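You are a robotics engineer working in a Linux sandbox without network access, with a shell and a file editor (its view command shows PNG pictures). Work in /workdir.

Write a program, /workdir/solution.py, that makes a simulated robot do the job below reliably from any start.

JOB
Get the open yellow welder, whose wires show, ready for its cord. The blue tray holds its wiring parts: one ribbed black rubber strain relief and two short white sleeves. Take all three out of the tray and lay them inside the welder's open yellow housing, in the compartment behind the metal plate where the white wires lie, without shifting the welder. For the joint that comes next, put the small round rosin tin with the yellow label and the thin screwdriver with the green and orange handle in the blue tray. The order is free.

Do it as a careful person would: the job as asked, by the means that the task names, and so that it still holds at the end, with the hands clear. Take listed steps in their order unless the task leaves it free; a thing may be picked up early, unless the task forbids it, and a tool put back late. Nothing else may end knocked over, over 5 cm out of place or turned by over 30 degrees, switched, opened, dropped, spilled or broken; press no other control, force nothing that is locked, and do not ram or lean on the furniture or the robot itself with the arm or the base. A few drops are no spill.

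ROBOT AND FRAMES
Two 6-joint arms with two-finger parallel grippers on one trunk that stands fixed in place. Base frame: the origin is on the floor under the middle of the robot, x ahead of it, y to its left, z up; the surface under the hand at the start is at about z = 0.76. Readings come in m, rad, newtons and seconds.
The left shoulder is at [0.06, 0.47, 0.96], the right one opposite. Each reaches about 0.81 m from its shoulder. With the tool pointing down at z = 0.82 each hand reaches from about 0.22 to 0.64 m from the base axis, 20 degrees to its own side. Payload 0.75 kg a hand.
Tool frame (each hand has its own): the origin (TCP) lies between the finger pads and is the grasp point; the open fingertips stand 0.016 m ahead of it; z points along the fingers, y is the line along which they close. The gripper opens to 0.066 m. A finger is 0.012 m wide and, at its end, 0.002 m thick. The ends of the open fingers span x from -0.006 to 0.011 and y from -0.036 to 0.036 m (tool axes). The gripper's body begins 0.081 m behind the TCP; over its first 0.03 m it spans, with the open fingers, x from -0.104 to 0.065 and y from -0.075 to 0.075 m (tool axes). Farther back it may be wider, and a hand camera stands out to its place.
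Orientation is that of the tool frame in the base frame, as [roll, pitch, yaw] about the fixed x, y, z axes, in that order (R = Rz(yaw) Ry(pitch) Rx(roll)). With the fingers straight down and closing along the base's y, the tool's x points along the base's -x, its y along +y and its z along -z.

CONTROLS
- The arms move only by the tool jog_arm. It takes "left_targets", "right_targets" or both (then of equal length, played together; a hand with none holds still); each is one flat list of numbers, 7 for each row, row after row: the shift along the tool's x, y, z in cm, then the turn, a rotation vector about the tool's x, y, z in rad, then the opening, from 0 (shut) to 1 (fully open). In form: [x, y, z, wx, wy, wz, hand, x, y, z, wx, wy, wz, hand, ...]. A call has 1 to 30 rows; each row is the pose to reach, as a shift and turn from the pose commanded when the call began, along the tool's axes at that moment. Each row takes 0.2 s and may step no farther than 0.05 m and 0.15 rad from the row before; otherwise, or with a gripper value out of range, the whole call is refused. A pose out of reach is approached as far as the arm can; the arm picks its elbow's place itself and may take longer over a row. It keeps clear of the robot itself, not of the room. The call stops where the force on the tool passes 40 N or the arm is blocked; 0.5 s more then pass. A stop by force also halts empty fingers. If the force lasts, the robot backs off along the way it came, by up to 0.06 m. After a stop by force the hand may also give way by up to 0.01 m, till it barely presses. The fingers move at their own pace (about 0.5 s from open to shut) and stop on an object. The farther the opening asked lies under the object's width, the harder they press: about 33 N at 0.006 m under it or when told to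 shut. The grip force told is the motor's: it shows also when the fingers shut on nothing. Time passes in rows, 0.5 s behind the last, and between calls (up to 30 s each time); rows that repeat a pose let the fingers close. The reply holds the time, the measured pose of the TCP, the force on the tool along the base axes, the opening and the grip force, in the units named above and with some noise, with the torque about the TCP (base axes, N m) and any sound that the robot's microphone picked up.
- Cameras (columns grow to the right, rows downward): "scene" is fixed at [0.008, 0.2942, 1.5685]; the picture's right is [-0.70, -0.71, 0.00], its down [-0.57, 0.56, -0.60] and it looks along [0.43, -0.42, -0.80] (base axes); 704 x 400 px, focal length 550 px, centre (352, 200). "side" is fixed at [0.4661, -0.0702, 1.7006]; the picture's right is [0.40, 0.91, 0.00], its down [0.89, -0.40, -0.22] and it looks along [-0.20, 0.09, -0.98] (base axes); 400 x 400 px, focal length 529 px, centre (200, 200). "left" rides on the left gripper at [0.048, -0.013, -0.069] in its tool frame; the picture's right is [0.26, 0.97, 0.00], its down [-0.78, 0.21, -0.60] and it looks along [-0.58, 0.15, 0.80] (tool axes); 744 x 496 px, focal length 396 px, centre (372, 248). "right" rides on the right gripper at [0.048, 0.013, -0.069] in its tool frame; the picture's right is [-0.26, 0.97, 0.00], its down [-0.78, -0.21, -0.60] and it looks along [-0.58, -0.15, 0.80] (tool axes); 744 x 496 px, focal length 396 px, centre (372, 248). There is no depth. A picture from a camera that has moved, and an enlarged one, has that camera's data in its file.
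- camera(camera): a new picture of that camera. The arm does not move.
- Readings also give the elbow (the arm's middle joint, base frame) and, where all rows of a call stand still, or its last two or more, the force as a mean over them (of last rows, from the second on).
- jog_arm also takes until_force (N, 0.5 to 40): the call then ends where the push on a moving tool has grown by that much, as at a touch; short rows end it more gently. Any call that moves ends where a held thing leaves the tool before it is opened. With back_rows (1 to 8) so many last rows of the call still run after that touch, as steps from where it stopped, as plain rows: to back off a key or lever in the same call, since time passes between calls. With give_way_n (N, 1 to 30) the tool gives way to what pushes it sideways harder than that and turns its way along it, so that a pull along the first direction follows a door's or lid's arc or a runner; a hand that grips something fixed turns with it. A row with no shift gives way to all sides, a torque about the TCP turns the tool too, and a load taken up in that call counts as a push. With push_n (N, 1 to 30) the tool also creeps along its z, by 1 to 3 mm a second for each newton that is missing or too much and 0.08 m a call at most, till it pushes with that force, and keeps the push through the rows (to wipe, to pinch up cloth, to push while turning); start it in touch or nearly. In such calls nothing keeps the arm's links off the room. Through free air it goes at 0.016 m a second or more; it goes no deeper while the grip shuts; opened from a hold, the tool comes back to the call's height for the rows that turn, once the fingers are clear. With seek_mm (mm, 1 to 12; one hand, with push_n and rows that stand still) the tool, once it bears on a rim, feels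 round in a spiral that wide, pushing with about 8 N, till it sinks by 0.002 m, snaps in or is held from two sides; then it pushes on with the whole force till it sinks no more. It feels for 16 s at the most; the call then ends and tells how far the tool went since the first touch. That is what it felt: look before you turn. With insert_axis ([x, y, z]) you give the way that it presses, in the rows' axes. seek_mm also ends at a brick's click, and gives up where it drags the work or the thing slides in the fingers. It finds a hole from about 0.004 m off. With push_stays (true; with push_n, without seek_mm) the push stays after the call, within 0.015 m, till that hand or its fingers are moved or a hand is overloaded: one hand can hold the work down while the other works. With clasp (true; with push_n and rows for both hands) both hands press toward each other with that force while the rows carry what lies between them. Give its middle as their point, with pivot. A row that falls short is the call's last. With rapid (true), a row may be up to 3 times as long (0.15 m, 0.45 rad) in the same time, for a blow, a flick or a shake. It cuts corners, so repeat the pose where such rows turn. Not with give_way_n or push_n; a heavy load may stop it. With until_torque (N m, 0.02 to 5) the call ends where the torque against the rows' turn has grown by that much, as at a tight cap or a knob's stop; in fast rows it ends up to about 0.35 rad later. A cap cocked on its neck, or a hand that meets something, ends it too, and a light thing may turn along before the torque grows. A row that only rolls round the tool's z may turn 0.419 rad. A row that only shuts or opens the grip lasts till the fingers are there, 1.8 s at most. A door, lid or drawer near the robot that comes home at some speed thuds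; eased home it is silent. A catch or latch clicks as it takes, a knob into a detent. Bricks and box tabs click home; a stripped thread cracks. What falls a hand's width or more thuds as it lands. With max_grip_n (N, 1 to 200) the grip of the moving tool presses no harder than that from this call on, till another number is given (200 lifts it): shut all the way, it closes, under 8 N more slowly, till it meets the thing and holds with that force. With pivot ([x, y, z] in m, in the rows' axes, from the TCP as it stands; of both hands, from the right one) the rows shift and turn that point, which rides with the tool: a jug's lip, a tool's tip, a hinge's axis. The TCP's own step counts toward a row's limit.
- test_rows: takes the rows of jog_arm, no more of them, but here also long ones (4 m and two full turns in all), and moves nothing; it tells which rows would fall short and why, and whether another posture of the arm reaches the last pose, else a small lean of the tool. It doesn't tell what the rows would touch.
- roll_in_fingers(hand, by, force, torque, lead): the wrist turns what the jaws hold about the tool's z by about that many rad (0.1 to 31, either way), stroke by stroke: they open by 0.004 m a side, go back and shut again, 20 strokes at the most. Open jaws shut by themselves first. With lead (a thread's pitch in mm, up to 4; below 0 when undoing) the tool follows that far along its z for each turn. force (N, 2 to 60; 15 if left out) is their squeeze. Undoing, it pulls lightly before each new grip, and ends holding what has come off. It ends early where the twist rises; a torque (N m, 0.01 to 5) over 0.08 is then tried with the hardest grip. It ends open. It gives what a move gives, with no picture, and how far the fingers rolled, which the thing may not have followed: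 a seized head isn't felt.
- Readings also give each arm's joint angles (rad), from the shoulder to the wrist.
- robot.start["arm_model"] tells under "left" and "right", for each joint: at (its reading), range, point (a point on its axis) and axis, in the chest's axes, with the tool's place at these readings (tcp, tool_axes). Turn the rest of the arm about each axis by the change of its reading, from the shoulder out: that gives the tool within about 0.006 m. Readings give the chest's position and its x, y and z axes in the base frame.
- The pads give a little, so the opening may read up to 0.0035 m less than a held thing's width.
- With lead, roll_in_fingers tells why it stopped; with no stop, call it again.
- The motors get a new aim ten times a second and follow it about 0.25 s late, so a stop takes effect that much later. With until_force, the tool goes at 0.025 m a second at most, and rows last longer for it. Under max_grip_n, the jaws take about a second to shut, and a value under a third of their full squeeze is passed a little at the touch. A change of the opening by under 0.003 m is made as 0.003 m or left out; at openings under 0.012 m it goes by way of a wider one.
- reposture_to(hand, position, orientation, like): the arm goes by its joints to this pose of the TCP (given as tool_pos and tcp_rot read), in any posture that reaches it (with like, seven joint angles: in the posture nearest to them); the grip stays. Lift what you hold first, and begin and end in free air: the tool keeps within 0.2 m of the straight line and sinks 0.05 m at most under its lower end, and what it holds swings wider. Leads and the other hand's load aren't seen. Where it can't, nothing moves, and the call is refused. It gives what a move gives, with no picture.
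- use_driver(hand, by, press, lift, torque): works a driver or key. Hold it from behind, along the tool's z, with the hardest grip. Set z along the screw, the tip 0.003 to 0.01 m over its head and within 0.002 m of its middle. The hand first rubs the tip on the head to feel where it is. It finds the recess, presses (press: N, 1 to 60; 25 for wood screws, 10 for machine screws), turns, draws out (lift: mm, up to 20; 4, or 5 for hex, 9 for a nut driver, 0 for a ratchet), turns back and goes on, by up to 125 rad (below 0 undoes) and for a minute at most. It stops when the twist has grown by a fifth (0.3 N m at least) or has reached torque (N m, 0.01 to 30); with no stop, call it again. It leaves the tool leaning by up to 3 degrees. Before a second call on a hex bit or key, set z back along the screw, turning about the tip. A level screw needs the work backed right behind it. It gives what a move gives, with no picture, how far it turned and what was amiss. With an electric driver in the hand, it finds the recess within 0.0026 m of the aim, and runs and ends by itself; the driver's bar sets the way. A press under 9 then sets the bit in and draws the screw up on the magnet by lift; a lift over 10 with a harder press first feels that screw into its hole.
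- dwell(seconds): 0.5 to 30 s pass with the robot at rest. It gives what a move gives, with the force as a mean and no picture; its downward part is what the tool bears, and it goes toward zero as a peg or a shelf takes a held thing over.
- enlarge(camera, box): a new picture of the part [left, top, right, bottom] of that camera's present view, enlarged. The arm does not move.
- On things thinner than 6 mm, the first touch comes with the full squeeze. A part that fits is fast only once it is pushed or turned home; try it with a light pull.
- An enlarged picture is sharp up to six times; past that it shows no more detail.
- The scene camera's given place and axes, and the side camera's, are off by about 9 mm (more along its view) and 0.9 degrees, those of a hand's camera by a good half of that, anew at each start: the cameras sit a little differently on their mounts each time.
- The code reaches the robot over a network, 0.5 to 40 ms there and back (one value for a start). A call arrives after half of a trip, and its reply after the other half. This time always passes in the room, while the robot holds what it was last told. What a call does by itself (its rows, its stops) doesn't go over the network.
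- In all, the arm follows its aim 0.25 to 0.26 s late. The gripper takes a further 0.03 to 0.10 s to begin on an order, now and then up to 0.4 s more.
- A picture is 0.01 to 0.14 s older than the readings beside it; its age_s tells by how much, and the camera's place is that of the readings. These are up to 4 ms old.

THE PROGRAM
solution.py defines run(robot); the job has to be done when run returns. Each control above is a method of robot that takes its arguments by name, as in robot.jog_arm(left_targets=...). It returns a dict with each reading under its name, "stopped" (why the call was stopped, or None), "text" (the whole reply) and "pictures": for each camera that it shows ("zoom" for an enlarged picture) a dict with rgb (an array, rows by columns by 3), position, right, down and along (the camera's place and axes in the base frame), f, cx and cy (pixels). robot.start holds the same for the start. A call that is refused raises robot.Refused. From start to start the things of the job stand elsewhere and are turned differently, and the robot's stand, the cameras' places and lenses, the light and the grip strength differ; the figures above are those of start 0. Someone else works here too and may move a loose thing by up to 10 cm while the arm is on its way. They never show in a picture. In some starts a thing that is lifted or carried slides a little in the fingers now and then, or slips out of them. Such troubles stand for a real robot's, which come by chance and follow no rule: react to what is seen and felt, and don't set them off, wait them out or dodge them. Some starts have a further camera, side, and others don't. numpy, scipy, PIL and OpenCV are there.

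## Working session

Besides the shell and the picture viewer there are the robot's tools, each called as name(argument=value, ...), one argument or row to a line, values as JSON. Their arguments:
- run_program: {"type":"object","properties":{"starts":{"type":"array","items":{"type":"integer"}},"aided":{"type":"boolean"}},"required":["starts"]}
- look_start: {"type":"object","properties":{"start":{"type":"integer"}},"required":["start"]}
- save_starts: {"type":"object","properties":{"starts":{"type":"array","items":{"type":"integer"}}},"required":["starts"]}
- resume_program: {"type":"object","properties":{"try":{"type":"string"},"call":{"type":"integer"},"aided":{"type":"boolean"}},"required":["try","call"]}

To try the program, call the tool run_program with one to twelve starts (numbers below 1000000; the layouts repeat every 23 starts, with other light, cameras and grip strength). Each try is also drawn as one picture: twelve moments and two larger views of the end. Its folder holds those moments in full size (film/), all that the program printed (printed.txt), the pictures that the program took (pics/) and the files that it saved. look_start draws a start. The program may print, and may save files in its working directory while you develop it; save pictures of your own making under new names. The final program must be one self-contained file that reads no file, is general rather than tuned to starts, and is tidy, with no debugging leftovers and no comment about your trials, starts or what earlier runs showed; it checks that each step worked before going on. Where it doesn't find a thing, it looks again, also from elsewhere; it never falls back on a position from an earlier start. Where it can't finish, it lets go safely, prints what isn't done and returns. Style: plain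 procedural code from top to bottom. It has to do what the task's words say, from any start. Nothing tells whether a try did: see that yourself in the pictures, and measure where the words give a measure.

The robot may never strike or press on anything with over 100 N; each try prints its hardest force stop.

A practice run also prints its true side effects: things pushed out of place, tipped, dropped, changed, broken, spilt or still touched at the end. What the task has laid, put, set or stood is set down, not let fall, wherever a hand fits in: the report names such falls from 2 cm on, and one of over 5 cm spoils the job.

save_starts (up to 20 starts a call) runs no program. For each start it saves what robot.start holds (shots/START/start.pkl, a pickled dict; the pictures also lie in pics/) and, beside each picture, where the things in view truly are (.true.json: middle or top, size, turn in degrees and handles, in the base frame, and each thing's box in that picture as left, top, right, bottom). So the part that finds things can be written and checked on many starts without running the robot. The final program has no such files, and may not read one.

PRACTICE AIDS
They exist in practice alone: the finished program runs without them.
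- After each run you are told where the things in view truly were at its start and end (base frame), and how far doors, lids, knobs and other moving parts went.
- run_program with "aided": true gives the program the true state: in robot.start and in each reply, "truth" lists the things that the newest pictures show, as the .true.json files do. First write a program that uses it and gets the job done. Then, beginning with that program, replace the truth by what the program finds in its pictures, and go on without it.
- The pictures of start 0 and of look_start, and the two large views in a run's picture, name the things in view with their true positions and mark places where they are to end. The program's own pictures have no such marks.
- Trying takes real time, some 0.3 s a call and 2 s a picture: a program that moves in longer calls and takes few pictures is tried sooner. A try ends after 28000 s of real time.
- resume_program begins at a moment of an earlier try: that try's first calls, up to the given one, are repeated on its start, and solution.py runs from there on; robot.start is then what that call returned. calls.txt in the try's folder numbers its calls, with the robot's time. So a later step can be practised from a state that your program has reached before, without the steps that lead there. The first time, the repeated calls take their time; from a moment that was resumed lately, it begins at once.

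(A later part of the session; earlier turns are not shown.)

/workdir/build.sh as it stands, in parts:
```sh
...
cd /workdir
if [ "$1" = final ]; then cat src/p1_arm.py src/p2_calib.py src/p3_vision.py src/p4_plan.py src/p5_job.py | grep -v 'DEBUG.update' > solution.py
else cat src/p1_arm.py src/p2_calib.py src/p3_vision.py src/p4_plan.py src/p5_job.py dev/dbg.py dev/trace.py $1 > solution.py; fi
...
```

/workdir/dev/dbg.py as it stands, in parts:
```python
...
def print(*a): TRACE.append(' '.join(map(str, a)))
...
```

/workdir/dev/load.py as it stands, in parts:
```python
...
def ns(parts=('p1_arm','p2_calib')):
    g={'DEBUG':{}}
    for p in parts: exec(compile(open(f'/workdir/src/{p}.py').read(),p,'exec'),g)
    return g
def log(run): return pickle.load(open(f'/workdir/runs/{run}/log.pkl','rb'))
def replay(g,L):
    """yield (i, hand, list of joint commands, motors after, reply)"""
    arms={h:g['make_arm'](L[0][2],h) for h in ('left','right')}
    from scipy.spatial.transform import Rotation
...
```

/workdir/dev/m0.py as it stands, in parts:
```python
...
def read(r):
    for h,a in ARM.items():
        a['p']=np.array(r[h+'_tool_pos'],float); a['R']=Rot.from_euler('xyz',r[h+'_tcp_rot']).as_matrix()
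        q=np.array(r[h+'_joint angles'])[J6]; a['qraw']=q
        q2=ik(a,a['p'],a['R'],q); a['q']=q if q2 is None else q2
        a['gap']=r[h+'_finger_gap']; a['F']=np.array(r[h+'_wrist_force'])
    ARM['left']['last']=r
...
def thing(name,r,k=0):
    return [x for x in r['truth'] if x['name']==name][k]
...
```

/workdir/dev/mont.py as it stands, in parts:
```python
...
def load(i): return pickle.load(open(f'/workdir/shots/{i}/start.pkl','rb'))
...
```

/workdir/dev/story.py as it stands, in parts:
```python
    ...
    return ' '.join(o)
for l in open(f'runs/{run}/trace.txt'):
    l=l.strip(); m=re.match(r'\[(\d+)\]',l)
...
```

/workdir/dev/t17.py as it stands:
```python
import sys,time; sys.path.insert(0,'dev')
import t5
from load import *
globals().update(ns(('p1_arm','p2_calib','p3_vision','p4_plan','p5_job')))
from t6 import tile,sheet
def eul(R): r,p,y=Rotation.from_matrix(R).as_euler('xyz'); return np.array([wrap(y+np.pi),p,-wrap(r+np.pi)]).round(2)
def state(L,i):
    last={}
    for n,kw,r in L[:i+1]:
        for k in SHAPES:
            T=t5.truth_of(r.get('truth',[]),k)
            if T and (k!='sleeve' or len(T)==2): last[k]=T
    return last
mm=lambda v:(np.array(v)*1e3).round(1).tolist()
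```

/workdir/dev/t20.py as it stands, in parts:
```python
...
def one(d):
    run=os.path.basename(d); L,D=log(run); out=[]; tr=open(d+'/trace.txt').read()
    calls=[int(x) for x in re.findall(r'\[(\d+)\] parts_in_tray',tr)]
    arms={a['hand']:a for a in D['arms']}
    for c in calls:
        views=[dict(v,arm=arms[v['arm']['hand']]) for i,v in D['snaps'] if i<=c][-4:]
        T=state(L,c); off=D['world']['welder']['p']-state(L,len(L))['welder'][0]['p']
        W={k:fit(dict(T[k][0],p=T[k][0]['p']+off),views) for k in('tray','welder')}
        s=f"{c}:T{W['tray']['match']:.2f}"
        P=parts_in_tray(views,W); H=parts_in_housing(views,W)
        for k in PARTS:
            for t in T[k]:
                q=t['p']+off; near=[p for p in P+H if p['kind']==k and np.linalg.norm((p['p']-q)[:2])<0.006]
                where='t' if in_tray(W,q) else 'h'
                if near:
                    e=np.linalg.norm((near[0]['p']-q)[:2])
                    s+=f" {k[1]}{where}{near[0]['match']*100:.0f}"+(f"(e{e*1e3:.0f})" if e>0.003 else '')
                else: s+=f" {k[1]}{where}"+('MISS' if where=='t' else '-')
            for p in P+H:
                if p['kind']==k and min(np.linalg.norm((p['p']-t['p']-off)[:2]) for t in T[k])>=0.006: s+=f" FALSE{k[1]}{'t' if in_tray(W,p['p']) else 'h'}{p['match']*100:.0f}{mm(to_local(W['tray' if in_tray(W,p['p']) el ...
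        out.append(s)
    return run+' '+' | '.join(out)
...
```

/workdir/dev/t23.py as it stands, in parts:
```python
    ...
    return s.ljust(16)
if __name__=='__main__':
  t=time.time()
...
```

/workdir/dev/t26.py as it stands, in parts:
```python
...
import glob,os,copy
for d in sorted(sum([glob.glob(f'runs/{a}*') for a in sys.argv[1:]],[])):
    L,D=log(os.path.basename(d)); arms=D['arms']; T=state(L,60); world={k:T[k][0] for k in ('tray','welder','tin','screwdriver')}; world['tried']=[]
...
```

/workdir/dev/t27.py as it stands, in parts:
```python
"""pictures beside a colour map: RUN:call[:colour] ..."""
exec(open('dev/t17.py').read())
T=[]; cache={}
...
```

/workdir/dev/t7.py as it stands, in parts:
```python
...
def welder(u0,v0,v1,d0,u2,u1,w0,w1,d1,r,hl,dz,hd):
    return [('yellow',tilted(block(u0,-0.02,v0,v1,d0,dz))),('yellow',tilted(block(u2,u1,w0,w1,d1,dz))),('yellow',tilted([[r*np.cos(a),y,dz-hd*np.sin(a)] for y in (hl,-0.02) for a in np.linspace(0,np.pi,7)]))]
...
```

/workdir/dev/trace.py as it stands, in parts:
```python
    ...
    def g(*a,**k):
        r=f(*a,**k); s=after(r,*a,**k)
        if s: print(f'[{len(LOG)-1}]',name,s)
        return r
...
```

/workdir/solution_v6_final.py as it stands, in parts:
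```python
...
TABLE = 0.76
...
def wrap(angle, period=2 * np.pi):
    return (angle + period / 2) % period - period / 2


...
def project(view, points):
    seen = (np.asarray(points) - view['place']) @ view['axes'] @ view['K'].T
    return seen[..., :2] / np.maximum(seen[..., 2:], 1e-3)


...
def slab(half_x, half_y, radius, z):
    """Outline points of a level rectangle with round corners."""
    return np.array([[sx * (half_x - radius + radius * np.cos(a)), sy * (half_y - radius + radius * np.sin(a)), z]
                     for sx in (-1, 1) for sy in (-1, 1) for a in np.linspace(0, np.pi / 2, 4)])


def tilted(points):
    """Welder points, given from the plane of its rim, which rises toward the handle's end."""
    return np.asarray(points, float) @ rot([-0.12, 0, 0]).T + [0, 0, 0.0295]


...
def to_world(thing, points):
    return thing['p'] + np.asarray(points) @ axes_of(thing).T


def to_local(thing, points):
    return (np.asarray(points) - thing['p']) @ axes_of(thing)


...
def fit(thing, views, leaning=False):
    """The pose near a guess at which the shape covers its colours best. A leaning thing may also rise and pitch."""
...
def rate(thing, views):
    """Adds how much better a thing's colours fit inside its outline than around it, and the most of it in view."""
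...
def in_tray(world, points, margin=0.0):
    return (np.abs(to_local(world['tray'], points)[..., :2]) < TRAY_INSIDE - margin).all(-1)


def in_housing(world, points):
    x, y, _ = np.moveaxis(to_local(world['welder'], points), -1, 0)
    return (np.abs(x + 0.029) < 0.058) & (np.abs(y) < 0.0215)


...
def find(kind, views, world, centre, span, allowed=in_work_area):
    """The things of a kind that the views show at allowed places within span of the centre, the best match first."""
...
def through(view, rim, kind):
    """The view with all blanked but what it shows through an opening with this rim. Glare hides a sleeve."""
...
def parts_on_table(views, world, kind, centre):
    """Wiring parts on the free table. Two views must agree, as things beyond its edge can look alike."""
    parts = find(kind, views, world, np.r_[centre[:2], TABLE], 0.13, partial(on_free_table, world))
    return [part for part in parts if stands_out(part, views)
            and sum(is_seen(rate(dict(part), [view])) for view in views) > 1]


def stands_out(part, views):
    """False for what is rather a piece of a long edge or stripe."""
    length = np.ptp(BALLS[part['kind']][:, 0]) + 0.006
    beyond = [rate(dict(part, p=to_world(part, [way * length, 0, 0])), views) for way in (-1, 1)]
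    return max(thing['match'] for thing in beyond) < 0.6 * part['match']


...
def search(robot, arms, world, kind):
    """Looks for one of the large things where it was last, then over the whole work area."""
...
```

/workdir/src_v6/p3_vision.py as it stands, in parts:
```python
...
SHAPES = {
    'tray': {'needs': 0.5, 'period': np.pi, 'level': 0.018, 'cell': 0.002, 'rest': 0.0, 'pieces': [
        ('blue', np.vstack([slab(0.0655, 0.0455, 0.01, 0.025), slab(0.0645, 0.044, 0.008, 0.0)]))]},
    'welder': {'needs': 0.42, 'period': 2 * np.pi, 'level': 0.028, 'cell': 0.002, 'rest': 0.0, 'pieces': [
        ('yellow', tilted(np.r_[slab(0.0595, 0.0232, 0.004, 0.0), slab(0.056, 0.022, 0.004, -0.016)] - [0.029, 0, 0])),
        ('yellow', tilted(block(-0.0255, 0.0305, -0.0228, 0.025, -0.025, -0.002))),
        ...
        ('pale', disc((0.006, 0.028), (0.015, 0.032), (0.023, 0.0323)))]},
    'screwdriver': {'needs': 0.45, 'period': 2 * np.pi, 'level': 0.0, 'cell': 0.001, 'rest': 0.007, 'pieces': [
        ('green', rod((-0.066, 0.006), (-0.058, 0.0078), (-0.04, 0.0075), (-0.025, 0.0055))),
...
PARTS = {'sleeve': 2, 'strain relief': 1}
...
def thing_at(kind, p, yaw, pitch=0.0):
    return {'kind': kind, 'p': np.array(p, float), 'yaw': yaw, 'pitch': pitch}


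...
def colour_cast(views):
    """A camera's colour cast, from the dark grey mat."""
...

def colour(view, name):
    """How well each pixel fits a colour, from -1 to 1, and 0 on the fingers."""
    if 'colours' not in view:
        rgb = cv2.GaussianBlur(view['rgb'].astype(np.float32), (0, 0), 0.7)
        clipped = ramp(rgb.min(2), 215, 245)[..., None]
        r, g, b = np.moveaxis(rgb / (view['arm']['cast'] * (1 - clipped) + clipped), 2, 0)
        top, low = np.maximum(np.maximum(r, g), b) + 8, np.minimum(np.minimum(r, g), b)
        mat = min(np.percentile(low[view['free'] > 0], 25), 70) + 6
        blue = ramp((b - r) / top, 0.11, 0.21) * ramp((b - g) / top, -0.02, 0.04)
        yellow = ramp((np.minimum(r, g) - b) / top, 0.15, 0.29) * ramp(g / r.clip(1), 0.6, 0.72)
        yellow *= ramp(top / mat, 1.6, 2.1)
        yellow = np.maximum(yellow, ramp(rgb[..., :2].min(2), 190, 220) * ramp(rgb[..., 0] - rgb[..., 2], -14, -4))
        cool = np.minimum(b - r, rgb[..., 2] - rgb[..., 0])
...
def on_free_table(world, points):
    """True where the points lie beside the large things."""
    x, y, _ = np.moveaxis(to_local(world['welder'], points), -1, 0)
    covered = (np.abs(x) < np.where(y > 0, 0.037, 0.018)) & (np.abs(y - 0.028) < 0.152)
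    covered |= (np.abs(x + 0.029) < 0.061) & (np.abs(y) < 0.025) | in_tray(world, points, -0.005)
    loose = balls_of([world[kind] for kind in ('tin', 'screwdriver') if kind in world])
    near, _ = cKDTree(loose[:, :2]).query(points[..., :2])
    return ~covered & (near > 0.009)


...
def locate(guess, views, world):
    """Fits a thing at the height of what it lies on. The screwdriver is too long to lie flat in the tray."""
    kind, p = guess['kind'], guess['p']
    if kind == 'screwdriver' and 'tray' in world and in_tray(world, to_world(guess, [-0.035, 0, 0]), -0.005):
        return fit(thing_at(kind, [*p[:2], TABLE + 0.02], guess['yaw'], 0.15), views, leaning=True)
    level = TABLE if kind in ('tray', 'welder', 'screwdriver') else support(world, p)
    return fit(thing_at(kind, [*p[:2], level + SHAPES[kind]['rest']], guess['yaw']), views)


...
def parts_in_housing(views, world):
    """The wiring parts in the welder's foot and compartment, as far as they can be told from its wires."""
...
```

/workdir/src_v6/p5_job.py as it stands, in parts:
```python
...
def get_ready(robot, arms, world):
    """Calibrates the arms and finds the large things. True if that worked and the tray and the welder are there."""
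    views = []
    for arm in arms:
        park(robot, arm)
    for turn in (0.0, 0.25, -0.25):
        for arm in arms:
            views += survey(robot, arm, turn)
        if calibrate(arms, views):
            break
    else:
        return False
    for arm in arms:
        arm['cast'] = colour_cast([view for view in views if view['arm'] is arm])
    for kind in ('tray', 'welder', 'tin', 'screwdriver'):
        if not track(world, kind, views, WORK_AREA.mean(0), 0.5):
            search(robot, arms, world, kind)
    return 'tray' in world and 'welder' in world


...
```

View /workdir/view/a.png

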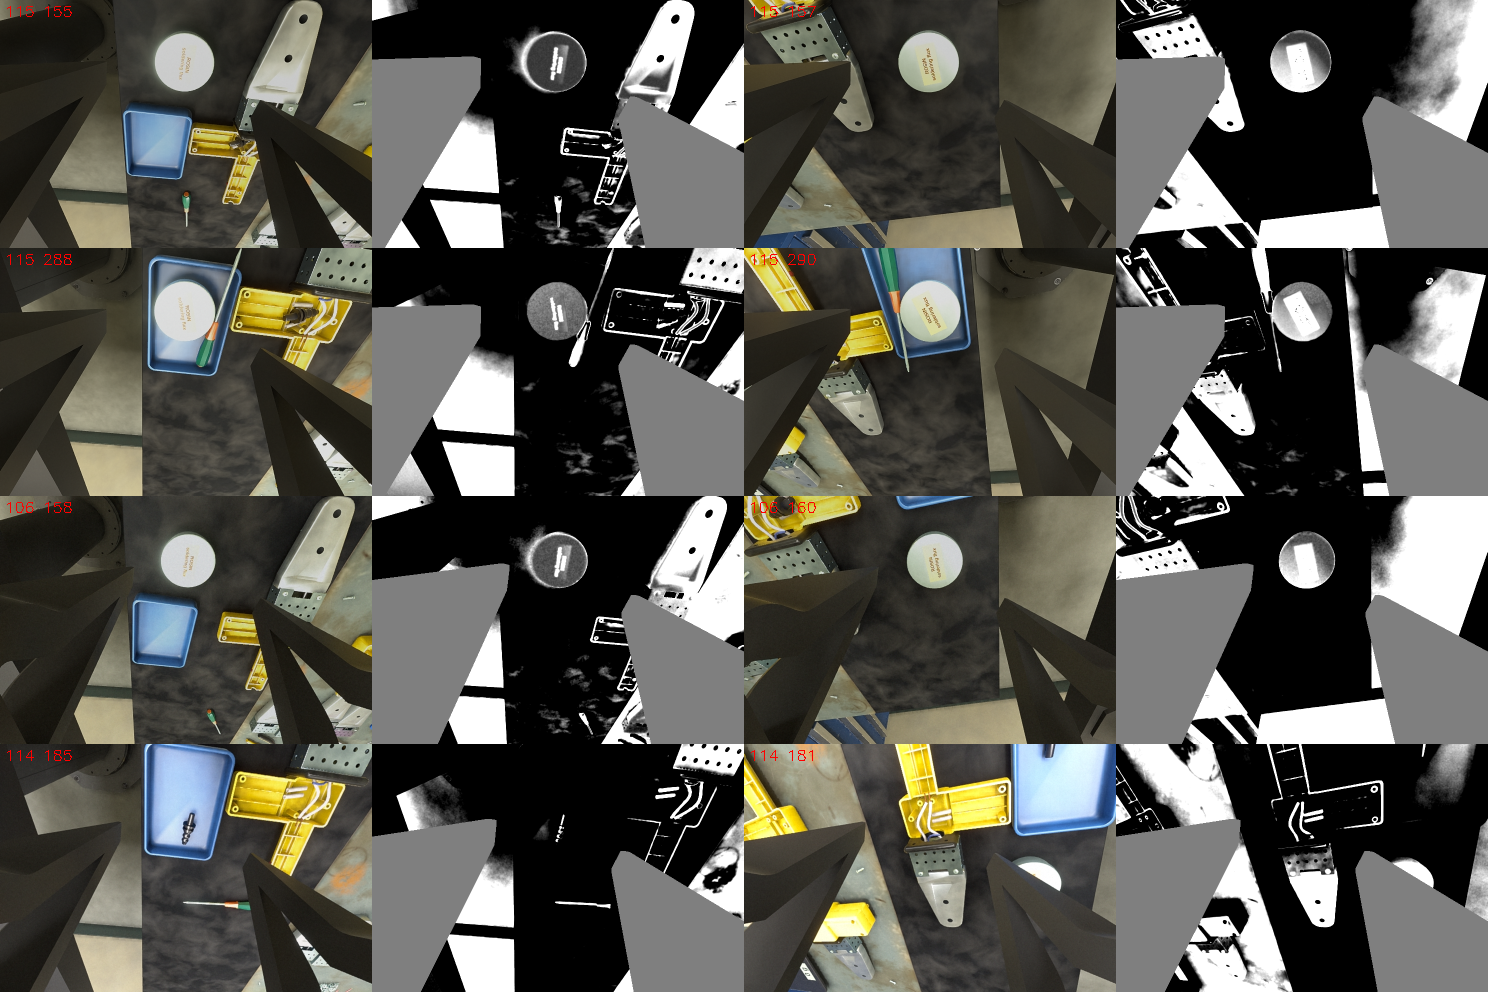

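```bash
cd /workdir && cat > /tmp/a.py <<'E'
exec(open('dev/t17.py').read())
import glob,os
for d in sorted(glob.glob('runs/031*')+glob.glob('runs/029*')+glob.glob('runs/026*')):
    L,D=log(os.path.basename(d)); s=d[5:].replace('_start',':')
    for a in D['arms']:
        V=[v for i,v in D['snaps'] if v['arm']['hand']==a['hand']]
        top=np.array([np.percentile(cv2.GaussianBlur(v['rgb'],(0,0),1.5).reshape(-1,3),99.95,axis=0) for v in V])
        s+=f"  {a['hand'][0]} survey {top[:8].max(0).astype(int).tolist()} med {np.median(top,0).astype(int).tolist()} cast {a['cast'].astype(float).round(2).tolist()}".replace(', ',',')
    print(s)
L,D=log('031_start115'); T=state(L,150)['tin'][0]
for i,v in D['snaps']:
    if i<200 and v['arm']['hand']=='left':
        u=project(v,T['p']+np.array([[0.003,-0.002,0.023]])+[[0.02,0,0],[-0.02,0,0]]).astype(int)
        if (u>5).all() and (u<[740,490]).all() and v['free'][u[:,1],u[:,0]].all(): print(i,[v['rgb'][y-2:y+3,x-2:x+3].mean((0,1)).astype(int).tolist() for x,y in u],end='; ')
E
python /tmp/a.py
```

```text
026:10  l survey [255,255,255] med [255,255,255] cast [0.99,1.04,0.97]  r survey [255,255,254] med [254,254,251] cast [0.99,1.03,0.98]
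026:11  l survey [242,238,238] med [230,226,220] cast [1.07,1.01,0.92]  r survey [252,251,250] med [239,235,232] cast [1.06,1.01,0.93]
026:12  l survey [255,255,255] med [255,255,255] cast [1.04,1.02,0.94]  r survey [255,255,251] med [255,254,235] cast [1.08,1.02,0.91]
026:13  l survey [255,255,255] med [255,255,255] cast [1.09,1.02,0.9]  r survey [255,255,255] med [255,255,255] cast [1.07,1.02,0.92]
026:14  l survey [255,255,255] med [255,250,244] cast [1.07,1.03,0.9]  r survey [255,255,248] med [255,254,235] cast [1.08,1.03,0.9]
026:15  l survey [255,255,255] med [255,255,255] cast [1.06,1.04,0.9]  r survey [213,212,202] med [199,198,191] cast [1.06,1.04,0.9]
026:16  l survey [255,255,255] med [255,255,255] cast [1.04,1.03,0.93]  r survey [252,246,229] med [231,223,213] cast [1.1,1.01,0.9]
026:17  l survey [255,255,255] med [255,255,255] cast [1.0,1.02,0.98]  r survey [255,255,255] med [255,254,246] cast [1.01,1.02,0.97]
026:18  l survey [255,255,255] med [254,247,253] cast [1.05,1.01,0.95]  r survey [254,253,234] med [248,236,228] cast [1.05,1.02,0.94]
026:19  l survey [255,255,255] med [249,252,250] cast [0.98,1.03,0.99]  r survey [255,255,255] med [246,251,255] cast [0.95,1.03,1.01]
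029:26  l survey [255,255,255] med [250,249,243] cast [1.04,1.04,0.93]  r survey [255,255,255] med [255,255,253] cast [1.05,1.03,0.92]
029:27  l survey [255,255,255] med [255,254,254] cast [1.04,1.02,0.94]  r survey [255,255,255] med [237,245,241] cast [0.99,1.03,0.98]
029:28  l survey [255,255,253] med [251,250,244] cast [1.05,1.04,0.92]  r survey [255,255,255] med [255,255,255] cast [1.04,1.03,0.94]
029:29  l survey [255,255,255] med [255,251,242] cast [1.08,1.03,0.9]  r survey [255,255,255] med [255,255,254] cast [1.06,1.03,0.91]
029:30  l survey [255,255,254] med [239,239,240] cast [1.04,1.04,0.92]  r survey [255,255,254] med [255,254,234] cast [1.07,1.03,0.9]
029:31  l survey [255,255,255] med [237,238,229] cast [1.02,1.05,0.94]  r survey [255,254,244] med [245,236,218] cast [1.05,1.03,0.93]
031:106  l survey [214,216,218] med [209,211,211] cast [1.07,1.05,0.89]  r survey [255,255,255] med [255,255,254] cast [1.04,1.05,0.92]
031:111  l survey [255,255,255] med [255,255,255] cast [1.07,1.02,0.91]  r survey [225,223,224] med [216,209,206] cast [1.07,1.01,0.93]
031:112  l survey [255,255,255] med [255,255,253] cast [1.09,1.04,0.87]  r survey [254,255,255] med [249,254,242] cast [1.01,1.05,0.95]
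031:113  l survey [255,255,255] med [255,255,255] cast [1.06,1.03,0.92]  r survey [255,255,255] med [255,255,255] cast [1.04,1.03,0.93]
031:114  l survey [255,255,255] med [255,255,255] cast [1.05,1.02,0.93]  r survey [255,255,255] med [254,254,254] cast [1.03,1.02,0.95]
031:115  l survey [230,230,229] med [219,218,217] cast [1.08,1.05,0.88]  r survey [255,255,255] med [255,255,254] cast [1.08,1.04,0.89]
031:116  l survey [255,255,255] med [255,255,253] cast [1.02,1.03,0.95]  r survey [255,255,251] med [252,241,234] cast [1.0,1.03,0.97]
031:117  l survey [255,255,255] med [255,255,255] cast [1.08,1.02,0.91]  r survey [255,255,255] med [255,255,254] cast [1.05,1.03,0.92]
6 [[212, 213, 213], [213, 214, 214]]; 8 [[184, 194, 170], [177, 188, 163]]; 10 [[214, 220, 206], [223, 224, 224]]; 14 [[187, 197, 174], [193, 203, 181]]; 20 [[199, 200, 199], [199, 200, 200]]; 44 [[193, 205, 177], [189, 201, 171]]; 51 [[175, 184, 166], [175, 183, 163]]; 79 [[171, 182, 156], [167, 178, 151]]; 116 [[177, 187, 161], [172, 183, 155]]; 149 [[169, 180, 155], [166, 177, 151]]; 155 [[201, 202, 202], [203, 203, 203]]; 157 [[170, 180, 157], [200, 202, 196]]; 159 [[160, 171, 142], [168, 179, 152]]; 161 [[204, 211, 193], [209, 215, 201]]; 163 [[212, 213, 212], [213, 214, 213]]; 165 [[199, 211, 184], [232, 235, 228]]; 167 [[209, 209, 209], [208, 209, 208]]; 169 [[211, 212, 212], [213, 214, 213]]; 171 [[208, 209, 209], [208, 209, 209]]; 178 [[214, 216, 215], [215, 216, 215]]; 186 [[199, 199, 200], [199, 200, 200]]; 188 [[184, 195, 171], [213, 215, 210]]; 196 [[221, 222, 222], [222, 223, 223]]; 198 [[174, 185, 161], [203, 207, 199]]; 
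```

```bash
cd /workdir && cat > dev/t28.py <<'E'
"""offline: weakest matches of the large things over all logged looks"""
exec(open('dev/t17.py').read())
import glob,os,re
from multiprocessing import Pool
def prep(D):
    arms={a['hand']:a for a in D['arms']}
    for a in arms.values():
        V=[v for i,v in D['snaps'] if v['arm']['hand']==a['hand']][:8]
        if 'white_level' in globals(): a['white']=white_level(V)
    return arms
def one(d):
    run=os.path.basename(d); L,D=log(run); tr=open(d+'/trace.txt').read(); arms=prep(D); out={}; prev=cur=0
    for c,ok,k,e in re.findall(r'\[(\d+)\] track (\w+) (\w+) m[\d.]+ e(\[.*?\])',tr):
        c=int(c)
        if c!=cur: prev,cur=cur,c
        if not prev: continue
        views=[dict(v,arm=arms[v['arm']['hand']]) for i,v in D['snaps'] if prev<i<=c and v['p'][2]>TABLE+0.07][-4:]
        k={'screwd':'screwdriver'}.get(k,k); T=state(L,c); e=np.array(eval(e))*[1e-3,1e-3,0]
        if np.abs(e).max()>0.02: continue
        W={n:dict(T[n][0],p=T[n][0]['p']+e) for n in ('tray','welder')}
        f=locate(dict(T[k][0],p=T[k][0]['p']+e),views,W)
        if f['seen']>0.6: out.setdefault(k,[]).append((round(f['match'],2),c))
    return run.replace('_start',':')+' '+' '.join(f"{k[:3]} {min(v)[0]:.2f}@{min(v)[1]}" for k,v in out.items())
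if __name__=='__main__':
    ds=sorted(sum([glob.glob(f'runs/{a}*') for a in sys.argv[1:]],[]))
    for r in Pool(2).imap(one,ds): print(r,flush=True)
E
time python dev/t28.py 026 029 031 > /tmp/before.txt
python - <<'E'
def sub(path, a, b):
    s=open(path).read(); assert s.count(a)==1,(path,a,s.count(a)); open(path,'w').write(s.replace(a,b))
p='src/p3_vision.py'
sub(p,'''def colour(view, name):''','''def white_level(views):
    """The value at which a camera's pictures are saturated."""
    return float(np.median([np.percentile(cv2.GaussianBlur(view['rgb'], (0, 0), 1.5).max(2), 99.95) for view in views]))


def colour(view, name):''')
sub(p,"rgb = cv2.GaussianBlur(view['rgb'].astype(np.float32), (0, 0), 0.7)\n        clipped","rgb = cv2.GaussianBlur(view['rgb'].astype(np.float32), (0, 0), 0.7) * (255 / view['arm']['white'])\n        clipped")
sub('src/p5_job.py',"        arm['cast'] = colour_cast([view for view in views if view['arm'] is arm])\n","        own = [view for view in views if view['arm'] is arm]\n        arm['cast'], arm['white'] = colour_cast(own), white_level(own)\n")
sub('dev/load.py',"def log(run): return pickle.load(open(f'/workdir/runs/{run}/log.pkl','rb'))","""def log(run):
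    L,D=pickle.load(open(f'/workdir/runs/{run}/log.pkl','rb')); g=ns(('p1_arm','p2_calib','p3_vision'))
    for a in D.get('arms',[]): a['white']=g['white_level']([v for i,v in D['snaps'] if v['arm']['hand']==a['hand']][:8])
    return L,D""")
E
python dev/t28.py 026 029 031 > /tmp/after.txt; paste /tmp/before.txt <(cut -d' ' -f2- /tmp/after.txt | sed 's/@[0-9]*//g') | sed 's/0\././g'
```

```text
026:10 tra .70@249 wel .58@83 tin .89@157 scr .64@245	tra .70 wel .58 tin .89 scr .64
026:11 tra .64@273 wel .54@141 tin .76@182 scr .63@269	tra .66 wel .55 tin .79 scr .64
026:12 tra .71@249 wel .60@46 tin .86@158 scr .68@245	tra .71 wel .60 tin .86 scr .68
026:13 tra .75@245 wel .59@122 tin .83@159 scr .50@241	tra .75 wel .59 tin .83 scr .50
026:14 tra .72@237 wel .62@46 tin .74@154 scr .64@233	tra .72 wel .62 tin .74 scr .64
026:15 tra .73@251 wel .62@46 tin .88@163 scr .51@247	tra .73 wel .62 tin .88 scr .51
026:16 tra .73@82 wel .58@124 tin .82@172 scr .49@256	tra .73 wel .58 tin .82 scr .49
026:17 tra .71@238 wel .63@118 tin .75@155 scr .67@234	tra .71 wel .63 tin .75 scr .67
026:18 tra .69@243 wel .61@46 tin .82@158 scr .65@239	tra .69 wel .61 tin .82 scr .65
026:19 tra .64@247 wel .62@83 tin .84@159 scr .59@243	tra .65 wel .62 tin .84 scr .59
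029:26 tra .69@322 wel .57@101 tin .90@326 scr .56@318	tra .69 wel .57 tin .90 scr .56
029:27 tra .74@308 wel .62@46 tin .90@312 scr .64@304	tra .74 wel .62 tin .90 scr .64
029:28 tra .73@285 wel .61@46 tin .85@289 scr .62@281	tra .73 wel .61 tin .86 scr .62
029:29 tra .69@407 wel .63@46 tin .88@411 scr .59@403	tra .69 wel .63 tin .88 scr .59
029:30 tra .67@310 wel .65@46 tin .82@314 scr .66@306	tra .67 wel .65 tin .83 scr .66
029:31 tra .64@305 wel .59@46 tin .84@309 scr .55@301	tra .64 wel .59 tin .84 scr .55
031:106 tra .73@258 wel .52@86 tin .49@160 scr .54@254	tra .72 wel .61 tin .75 scr .57
031:111 tra .73@251 wel .61@46 tin .88@197 scr .60@247	tra .73 wel .61 tin .88 scr .60
031:112 tra .71@281 wel .60@46 tin .84@190 scr .55@277	tra .71 wel .60 tin .84 scr .55
031:113 tra .72@258 wel .62@46 tin .87@162 scr .56@254	tra .72 wel .62 tin .87 scr .56
031:114 tra .74@348 wel .61@46 tin .87@352 scr .61@344	tra .74 wel .61 tin .87 scr .61
031:115 tra .76@286 wel .53@83 tin .30@178 scr .56@282	tra .72 wel .58 tin .75 scr .60
031:116 tra .67@250 wel .61@46 tin .87@254 scr .67@246	tra .67 wel .61 tin .87 scr .67
031:117 tra .72@250 wel .64@46 tin .87@254 scr .56@246	tra .72 wel .64 tin .87 scr .56
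real	0m45.704s
user	1m20.811s
sys	0m7.923s
```

```bash
cd /workdir && cat > /tmp/a.py <<'E'
exec(open('dev/t17.py').read())
L,D=log('031_start114'); arms={a['hand']:a for a in D['arms']}
tiles=[]
for c in (147,187):
    views=[dict(v,arm=arms[v['arm']['hand']]) for i,v in D['snaps'] if i<=c][-4:]
    T=state(L,c); off=D['world']['welder']['p']-state(L,len(L))['welder'][0]['p']
    W={k:fit(dict(T[k][0],p=T[k][0]['p']+off),views) for k in('tray','welder')}; welder=W['welder']
    rim = to_world(welder, tilted(slab(0.0575, 0.021, 0.003, 0.0) - [0.029, 0, 0])); inner=[through(v,rim,'sleeve') for v in views]
    for s in T['sleeve']:
        if in_housing(W,s['p']+off):
            f=locate(dict(s,p=s['p']+off),inner,W); print(c,mm(to_local(welder,f['p'])),round(f['match'],2),stands_out(f,inner),[(round(rate(dict(f),[v])['match'],2),round(rate(dict(f),[v])['seen'],2)) for v in inner])
    print([(mm(to_local(welder,f['p'])),round(f['match'],2),stands_out(f,inner)) for f in find('sleeve',inner,W,to_world(welder, [-0.029, 0, 0.013]), 0.065, partial(in_housing,W))])
    for v in inner:
        u=project(v,to_world(welder,[-0.02,0,0.01])); Z=2.2; M=np.array([[Z,0,180-Z*u[0]],[0,Z,110-Z*u[1]]])
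        m=((colour(v,'white')+1)*127).astype(np.uint8); tiles.append(np.vstack([cv2.warpAffine(v['rgb'],M,(360,220))[...,::-1],cv2.cvtColor(cv2.warpAffine(m,M,(360,220)),cv2.COLOR_GRAY2BGR)]))
cv2.imwrite('view/a.png',np.vstack([np.hstack(tiles[:4]),np.hstack(tiles[4:])]))
E
python /tmp/a.py
```

```text
147 [-10.0, 10.7, 11.1] 0.48 True [(np.float64(0.35), np.float64(0.92)), (np.float64(0.58), np.float64(1.0)), (np.float64(0.0), 0.0), (np.float64(0.5), np.float64(1.0))]
[([-12.0, 10.0, 10.8], np.float64(0.49), np.True_)]
187 [-10.0, 3.1, 11.9] 0.44 True [(np.float64(0.43), np.float64(1.0)), (np.float64(0.0), 0.0), (np.float64(0.43), np.float64(1.0)), (np.float64(0.47), np.float64(1.0))]
187 [-10.1, 10.1, 11.1] 0.28 True [(np.float64(0.34), np.float64(1.0)), (np.float64(0.0), 0.0), (np.float64(0.37), np.float64(1.0)), (np.float64(0.04), np.float64(0.95))]
[]
```

View /workdir/view/a.png

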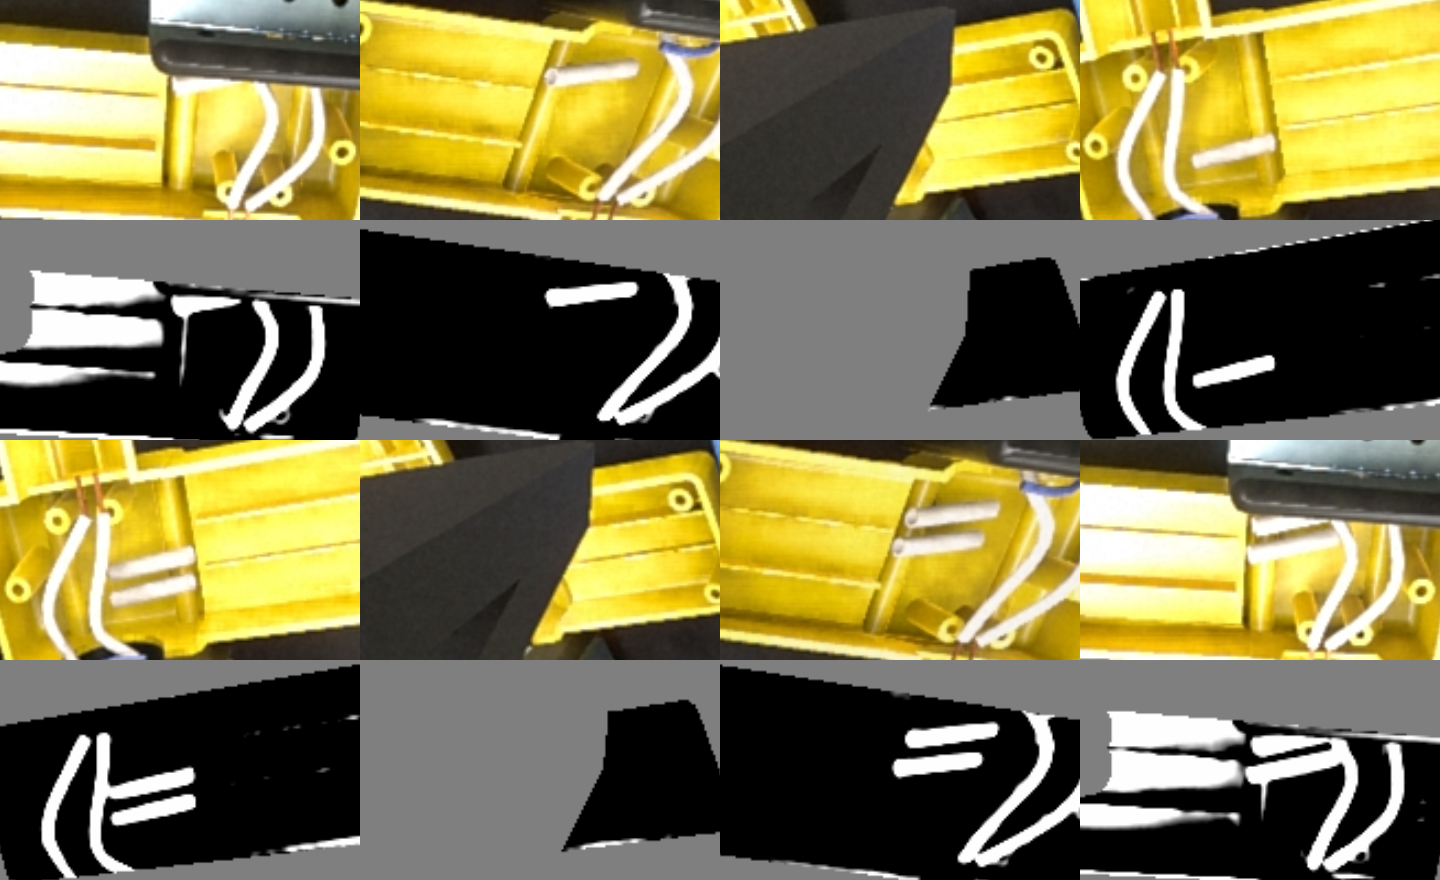

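```bash
cd /workdir && cat > dev/t29.py <<'E'
"""offline: how many of the parts in the housing are seen, and false ones"""
exec(open('dev/t17.py').read())
import glob,os,re
from multiprocessing import Pool
def one(d):
    run=os.path.basename(d); L,D=log(run); tr=open(d+'/trace.txt').read()
    calls=[int(x) for x in re.findall(r'\[(\d+)\] parts_in_tray',tr)]; arms={a['hand']:a for a in D['arms']}; s=''; best={k:0 for k in PARTS}; ms=[]
    for c in calls:
        views=[dict(v,arm=arms[v['arm']['hand']]) for i,v in D['snaps'] if i<=c][-4:]
        T=state(L,c); e=np.array(eval(re.search(rf'\[{c}\] track \w+ welder m[\d.]+ e(\[.*?\])',tr).group(1)))*1e-3
        W={k:fit(dict(T[k][0],p=T[k][0]['p']+e),views) for k in('tray','welder')}
        H=parts_in_housing(views,W); s+=' '
        for k in PARTS:
            true=[t['p']+e for t in T[k] if in_housing(W,t['p']+e)]; own=[p for p in H if p['kind']==k]
            good=[p for p in own if true and min(np.linalg.norm((p['p']-q)[:2]) for q in true)<0.006]; best[k]=max(best[k],len(own))
            if true: s+=f"{k[1]}{len(good)}/{len(true)}"
            ms+=[p['match'] for p in good]
            for p in own:
                if not any(p is g for g in good): s+=f"<F{k[1]}{p['match']*100:.0f}{np.round(to_local(W['welder'],p['p'])*1e3).astype(int).tolist()}{np.degrees(wrap(p['yaw']-W['welder']['yaw'],np.pi)):.0f}>".replace(' ','')
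    return run.replace('_start',':')+s+('' if best==PARTS else '  UNSEEN'),ms
if __name__=='__main__':
    ds=sorted(sum([glob.glob(f'runs/{a}*') for a in sys.argv[1:]],[])); M=[]
    for r,ms in Pool(2).imap(one,ds): print(r,flush=True); M+=ms
    print(len(M),np.percentile(M,[5,25,50,75]).round(2))
E
python dev/t29.py 026 029 031 > /tmp/before.txt; grep -c UNSEEN /tmp/before.txt; grep -o '<F[^>]*>' /tmp/before.txt | tr '\n' ' '; tail -1 /tmp/before.txt
python - <<'E'
def sub(path, a, b):
    s=open(path).read(); assert s.count(a)==1,(path,a,s.count(a)); open(path,'w').write(s.replace(a,b))
p='src/p3_vision.py'
sub(p,"""    return fit(thing_at(kind, [*p[:2], level + SHAPES[kind]['rest']], guess['yaw']), views)
""","""    thing = fit(thing_at(kind, [*p[:2], level + SHAPES[kind]['rest']], guess['yaw']), views)
    if kind in PARTS and in_housing(world, p):
        leaning = fit(thing, views, leaning=True)
        if abs(leaning['p'][2] - thing['p'][2] - 0.002) < 0.005 and abs(leaning['pitch']) < 0.45:
            return leaning
    return thing
""")
sub(p,"'screwdriver': {'needs': 0.45","'screwdriver': {'needs': 0.4")
E
time python dev/t29.py 026 029 031
```

```text
22
<Ft72[-7,16,16]19> 90 [0.51 0.55 0.58 0.63]
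026:10  l1/1 l1/2 l0/2t1/1  UNSEEN
026:11   t1/1 l1/1t1/1 l1/1t1/1 l1/2t1/1  UNSEEN
026:12  l1/1 l2/2 l0/2t1/1
026:13  l1/1 l1/2 l0/2t1/1  UNSEEN
026:14  l1/1 l1/2 l1/2t1/1  UNSEEN
026:15  l1/1 l1/2 l1/2t1/1  UNSEEN
026:16  l1/1 l1/1t1/1 l1/1t1/1 l1/1t1/1 l1/1t1/1  UNSEEN
026:17  l1/1 l1/2 l1/2t1/1  UNSEEN
026:18  l1/1 l2/2 l1/2t1/1
026:19  l0/1 l1/2 l1/2t1/1  UNSEEN
029:26    l1/1 l1/2 l0/2t1/1  UNSEEN
029:27    l1/1 l2/2 l1/2t1/1
029:28    l1/1 l2/2 l1/2t1/1
029:29    l1/1 l1/1t1/1 l1/1t1/1 l1/1t1/1 l1/1t1/1 l1/2t1/1  UNSEEN
029:30    l1/1 l1/2 l1/2t1/1  UNSEEN
029:31    l1/1 l0/2 l0/2t1/1  UNSEEN
031:106  l1/1 l2/2 l0/2t1/1
031:111  l1/1 l1/2 l1/2t1/1  UNSEEN
031:112  l1/1 l2/2 l1/2t1/1
031:113  l1/1 l0/2 l1/2t1/1  UNSEEN
031:114  l1/1 l1/1 l1/1 l0/2 l1/2 l0/2t1/1  UNSEEN
031:115  l1/1 l2/2 l1/2t1/1
031:116  l1/1 l1/2 l0/2<Fl54[0,16,9]7>t1/1  UNSEEN
031:117  l1/1 l2/2 l0/2t1/1
109 [0.53 0.58 0.63 0.69]
real	0m35.458s
user	1m7.048s
sys	0m2.530s
```

```bash
cd /workdir && cat > dev/t30.py <<'E'
"""offline: parts on the table in the ordinary inspections"""
exec(open('dev/t17.py').read())
import glob,os,re
from multiprocessing import Pool
def one(d):
    run=os.path.basename(d); L,D=log(run); tr=open(d+'/trace.txt').read()
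    calls=[int(x) for x in re.findall(r'\[(\d+)\] parts_in_tray',tr)]; arms={a['hand']:a for a in D['arms']}; s=''
    for c in calls:
        views=[dict(v,arm=arms[v['arm']['hand']]) for i,v in D['snaps'] if i<=c][-4:]
        T=state(L,c); e=np.array(eval(re.search(rf'\[{c}\] track \w+ welder m[\d.]+ e(\[.*?\])',tr).group(1)))*1e-3
        W={k:dict(T[k][0],p=T[k][0]['p']+e) for k in('tray','welder','tin','screwdriver')}
        for k in PARTS:
            true=[t['p']+e for t in T[k] if t['p'][2]<TABLE+SHAPES[k]['rest']+0.002 and not in_tray(W,t['p']+e)]; own=parts_on_table(views,W,k,W['welder']['p'])
            good=[p for p in own if true and min(np.linalg.norm((p['p']-q)[:2]) for q in true)<0.008]
            if true: s+=f" {k[1]}{len(good)}/{len(true)}"
            for p in own:
                if not any(p is g for g in good): s+=f" <F{c}{k[1]}{p['match']*100:.0f}{np.round(to_local(W['welder'],p['p'])*1e3).astype(int).tolist()}>".replace(', ',',')
    return run.replace('_start',':')+s,len(calls)
if __name__=='__main__':
    ds=sorted(sum([glob.glob(f'runs/{a}*') for a in sys.argv[1:]],[])); N=0
    for r,n in Pool(2).imap(one,ds):
        N+=n
        if ' ' in r: print(r,flush=True)
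    print(N)
E
time python dev/t30.py 025 026 027 029 031
```

```text
026:10 <F46l49[70,-27,2]> <F83l50[70,-28,2]>
026:11 <F46l69[104,-110,2]> <F97t54[96,-54,7]>
026:13 <F46l60[105,-106,2]> <F155t50[95,-60,7]>
026:14 <F46l64[65,-123,2]> <F150t45[55,-64,7]>
026:16 <F46t51[-10,-182,7]> <F82l47[102,47,2]> <F124t47[-84,-55,7]>
026:19 <F46l55[109,-126,2]> <F121t50[95,-56,7]>
027:20 <F46t53[97,117,7]>
027:21 <F46l67[107,-104,2]> <F81l47[103,-39,2]> t1/1 t1/1 t1/1 t1/1 t1/1 t1/1 <F291l45[101,-39,2]> t1/1 t1/1 t1/1 t1/1 <F404t50[93,-55,7]> t1/1 <F420l69[101,-125,2]> t0/1
027:22 <F46l47[103,-33,2]> <F79l69[105,-108,2]> <F79l47[103,-38,2]> <F79t52[97,-53,7]> <F113t67[97,-112,7]> <F113t50[97,-54,7]> <F149l67[104,-107,2]> <F149t50[97,-55,7]> <F181t53[96,-52,7]> <F215t52[96,-52,7]> <F247t52[95,-52,7]> <F275t53[78,-63,7]> <F296t52[71,-70,7]> <F312l68[72,-124,2]> <F312t50[72,-64,7]> <F332l63[67,-122,2]>
027:23 <F81t51[96,-57,7]> <F435t47[61,-29,7]>
027:24 l1/1 l1/1 t0/1 l1/1 t0/1 l2/2 t0/1 l1/2 t0/1 l1/2 t0/1 l2/2
027:25 <F46t52[96,-55,7]> <F276t48[133,120,7]> <F284l61[67,-140,2]> <F307t48[134,121,7]> <F339l55[68,-139,2]> <F371t48[134,117,7]> <F379l48[68,-139,2]>
029:26 <F73t50[95,-51,7]> <F101t49[94,-51,7]> <F142l49[102,-39,2]> <F180l51[102,-39,2]> <F215t49[94,-52,7]>
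029:27 <F72l46[103,-36,2]>
029:29 <F46l68[104,-110,2]> <F73l66[104,-106,2]> <F98l70[104,-108,2]> <F138l67[104,-105,2]>
031:106 <F86l46[65,-52,2]> <F120t47[59,-82,7]>
031:112 <F84t54[97,104,7]>
031:113 <F123l45[103,-41,2]> <F123t51[96,-59,7]> <F158t51[96,-60,7]>
031:114 <F46l49[104,-38,2]> <F84l49[104,-41,2]> <F147l45[105,-40,2]> <F187t49[96,-54,7]> <F218t51[96,-54,7]> <F253l61[105,-121,2]> <F253l47[104,-38,2]> <F253t55[96,-56,7]>
031:115 <F83l52[104,-40,2]> <F83t49[96,-52,7]> <F120l51[104,-40,2]> <F120t49[96,-52,7]> <F153l60[107,-101,2]> <F153t48[96,-51,7]>
031:116 <F84t54[72,144,7]>
031:117 <F46l66[104,-110,2]> <F46l47[104,-40,2]> <F46t46[97,-55,7]> <F120l63[106,-109,2]> <F156l71[105,-110,2]>
214
real	1m33.810s
user	2m59.779s
sys	0m4.917s
```

```bash
cd /workdir && python - <<'E'
def sub(path, a, b):
    s=open(path).read(); assert s.count(a)==1,(path,a,s.count(a)); open(path,'w').write(s.replace(a,b))
p='src/p3_vision.py'
sub(p,'''    """True where the points lie beside the large things."""''','''    """True where the points lie beside the large things, short of the clutter on the bench behind the welder."""''')
sub(p,"    return ~covered & (near > 0.009)\n","    return ~covered & (near > 0.009) & (x < 0.04)\n")
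sub('dev/t30.py',"""s+=f" {k[1]}{len(good)}/{len(true)}\"""","""s+=f" {k[1]}{[round(p['match']*100) for p in good]}/{len(true)}\"""")
E
python dev/t30.py 025 026 027 029 031; grep -h "parts_on_table s" runs/027*/trace.txt | sed 's/, /,/g' | cut -c1-150 | head -20; python dev/story.py 027_start24 200 420 | grep TRUE | tail -3
```

```text
026:16 <F46t51[-10,-182,7]> <F124t47[-84,-55,7]>
027:21 t[69]/1 t[66]/1 t[71]/1 t[69]/1 t[79]/1 t[78]/1 t[78]/1 t[76]/1 t[84]/1 t[77]/1 t[73]/1 t[]/1
027:22 <F46t68[-1,-176,7]>
027:24 l[89]/1 l[91]/1 t[]/1 l[89]/1 t[]/1 l[94, 92]/2 t[]/1 l[83]/2 t[]/1 l[94]/2 t[]/1 l[95, 93]/2
214
[246] parts_on_table strain m0.84 e[-4.4,-1.5,0.5] -179
[250] parts_on_table strain m0.86 e[-3.9,-2.3,0.5] -179
[351] parts_on_table sleeve m0.67 e[98.4,-128.3,-10.5] -90
[355] parts_on_table sleeve m0.60 e[98.6,-128.1,-10.5] 90
[391] parts_on_table sleeve m0.68 e[98.8,-129.0,-10.5] 90 | sleeve m0.56 e[100.6,-124.3,-10.5] -61
[395] parts_on_table sleeve m0.55 e[99.0,-128.6,-10.5] -89
      TRUE sle:w[-95,-22,2]-85 sle:w[-32,-132,2]12 str:w[-147,-70,7]-85
      TRUE sle:w[-95,-22,2]-85 sle:w[-32,-132,2]12 str:w[-147,-70,7]-85
      TRUE sle:w[-95,-22,2]-85 sle:w[-32,-132,2]12 str:w[-11,12,15]0
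```

```bash
cd /workdir && ls && cat build.sh && wc -l src/*.py && diff -r src src_v6 | head -150
```

```text
build.sh
dev
pics
runs
shots
solution.py
solution_v6_final.py
src
src_v4
src_v5
src_v6
start0
view
#!/bin/bash
cd /workdir
if [ "$1" = final ]; then cat src/p1_arm.py src/p2_calib.py src/p3_vision.py src/p4_plan.py src/p5_job.py | grep -v 'DEBUG.update' > solution.py
else cat src/p1_arm.py src/p2_calib.py src/p3_vision.py src/p4_plan.py src/p5_job.py dev/dbg.py dev/trace.py $1 > solution.py; fi
python -c "import ast;ast.parse(open('/workdir/solution.py').read())"
  308 src/p1_arm.py
  212 src/p2_calib.py
  346 src/p3_vision.py
  328 src/p4_plan.py
  325 src/p5_job.py
 1519 total
diff -r src/p3_vision.py src_v6/p3_vision.py
46c46
<     'screwdriver': {'needs': 0.4, 'period': 2 * np.pi, 'level': 0.0, 'cell': 0.001, 'rest': 0.007, 'pieces': [
---
>     'screwdriver': {'needs': 0.45, 'period': 2 * np.pi, 'level': 0.0, 'cell': 0.001, 'rest': 0.007, 'pieces': [
93,97d92
< def white_level(views):
<     """The value at which a camera's pictures are saturated."""
<     return float(np.median([np.percentile(cv2.GaussianBlur(view['rgb'], (0, 0), 1.5).max(2), 99.95) for view in views]))
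< 
< 
101c96
<         rgb = cv2.GaussianBlur(view['rgb'].astype(np.float32), (0, 0), 0.7) * (255 / view['arm']['white'])
---
>         rgb = cv2.GaussianBlur(view['rgb'].astype(np.float32), (0, 0), 0.7)
254c249
<     """True where the points lie beside the large things, short of the clutter on the bench behind the welder."""
---
>     """True where the points lie beside the large things."""
260c255
<     return ~covered & (near > 0.009) & (x < 0.04)
---
>     return ~covered & (near > 0.009)
273,278c268
<     thing = fit(thing_at(kind, [*p[:2], level + SHAPES[kind]['rest']], guess['yaw']), views)
<     if kind in PARTS and in_housing(world, p):
<         leaning = fit(thing, views, leaning=True)
<         if abs(leaning['p'][2] - thing['p'][2] - 0.002) < 0.005 and abs(leaning['pitch']) < 0.45:
<             return leaning
<     return thing
---
>     return fit(thing_at(kind, [*p[:2], level + SHAPES[kind]['rest']], guess['yaw']), views)
diff -r src/p5_job.py src_v6/p5_job.py
299,300c299
<         own = [view for view in views if view['arm'] is arm]
<         arm['cast'], arm['white'] = colour_cast(own), white_level(own)
---
>         arm['cast'] = colour_cast([view for view in views if view['arm'] is arm])
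```

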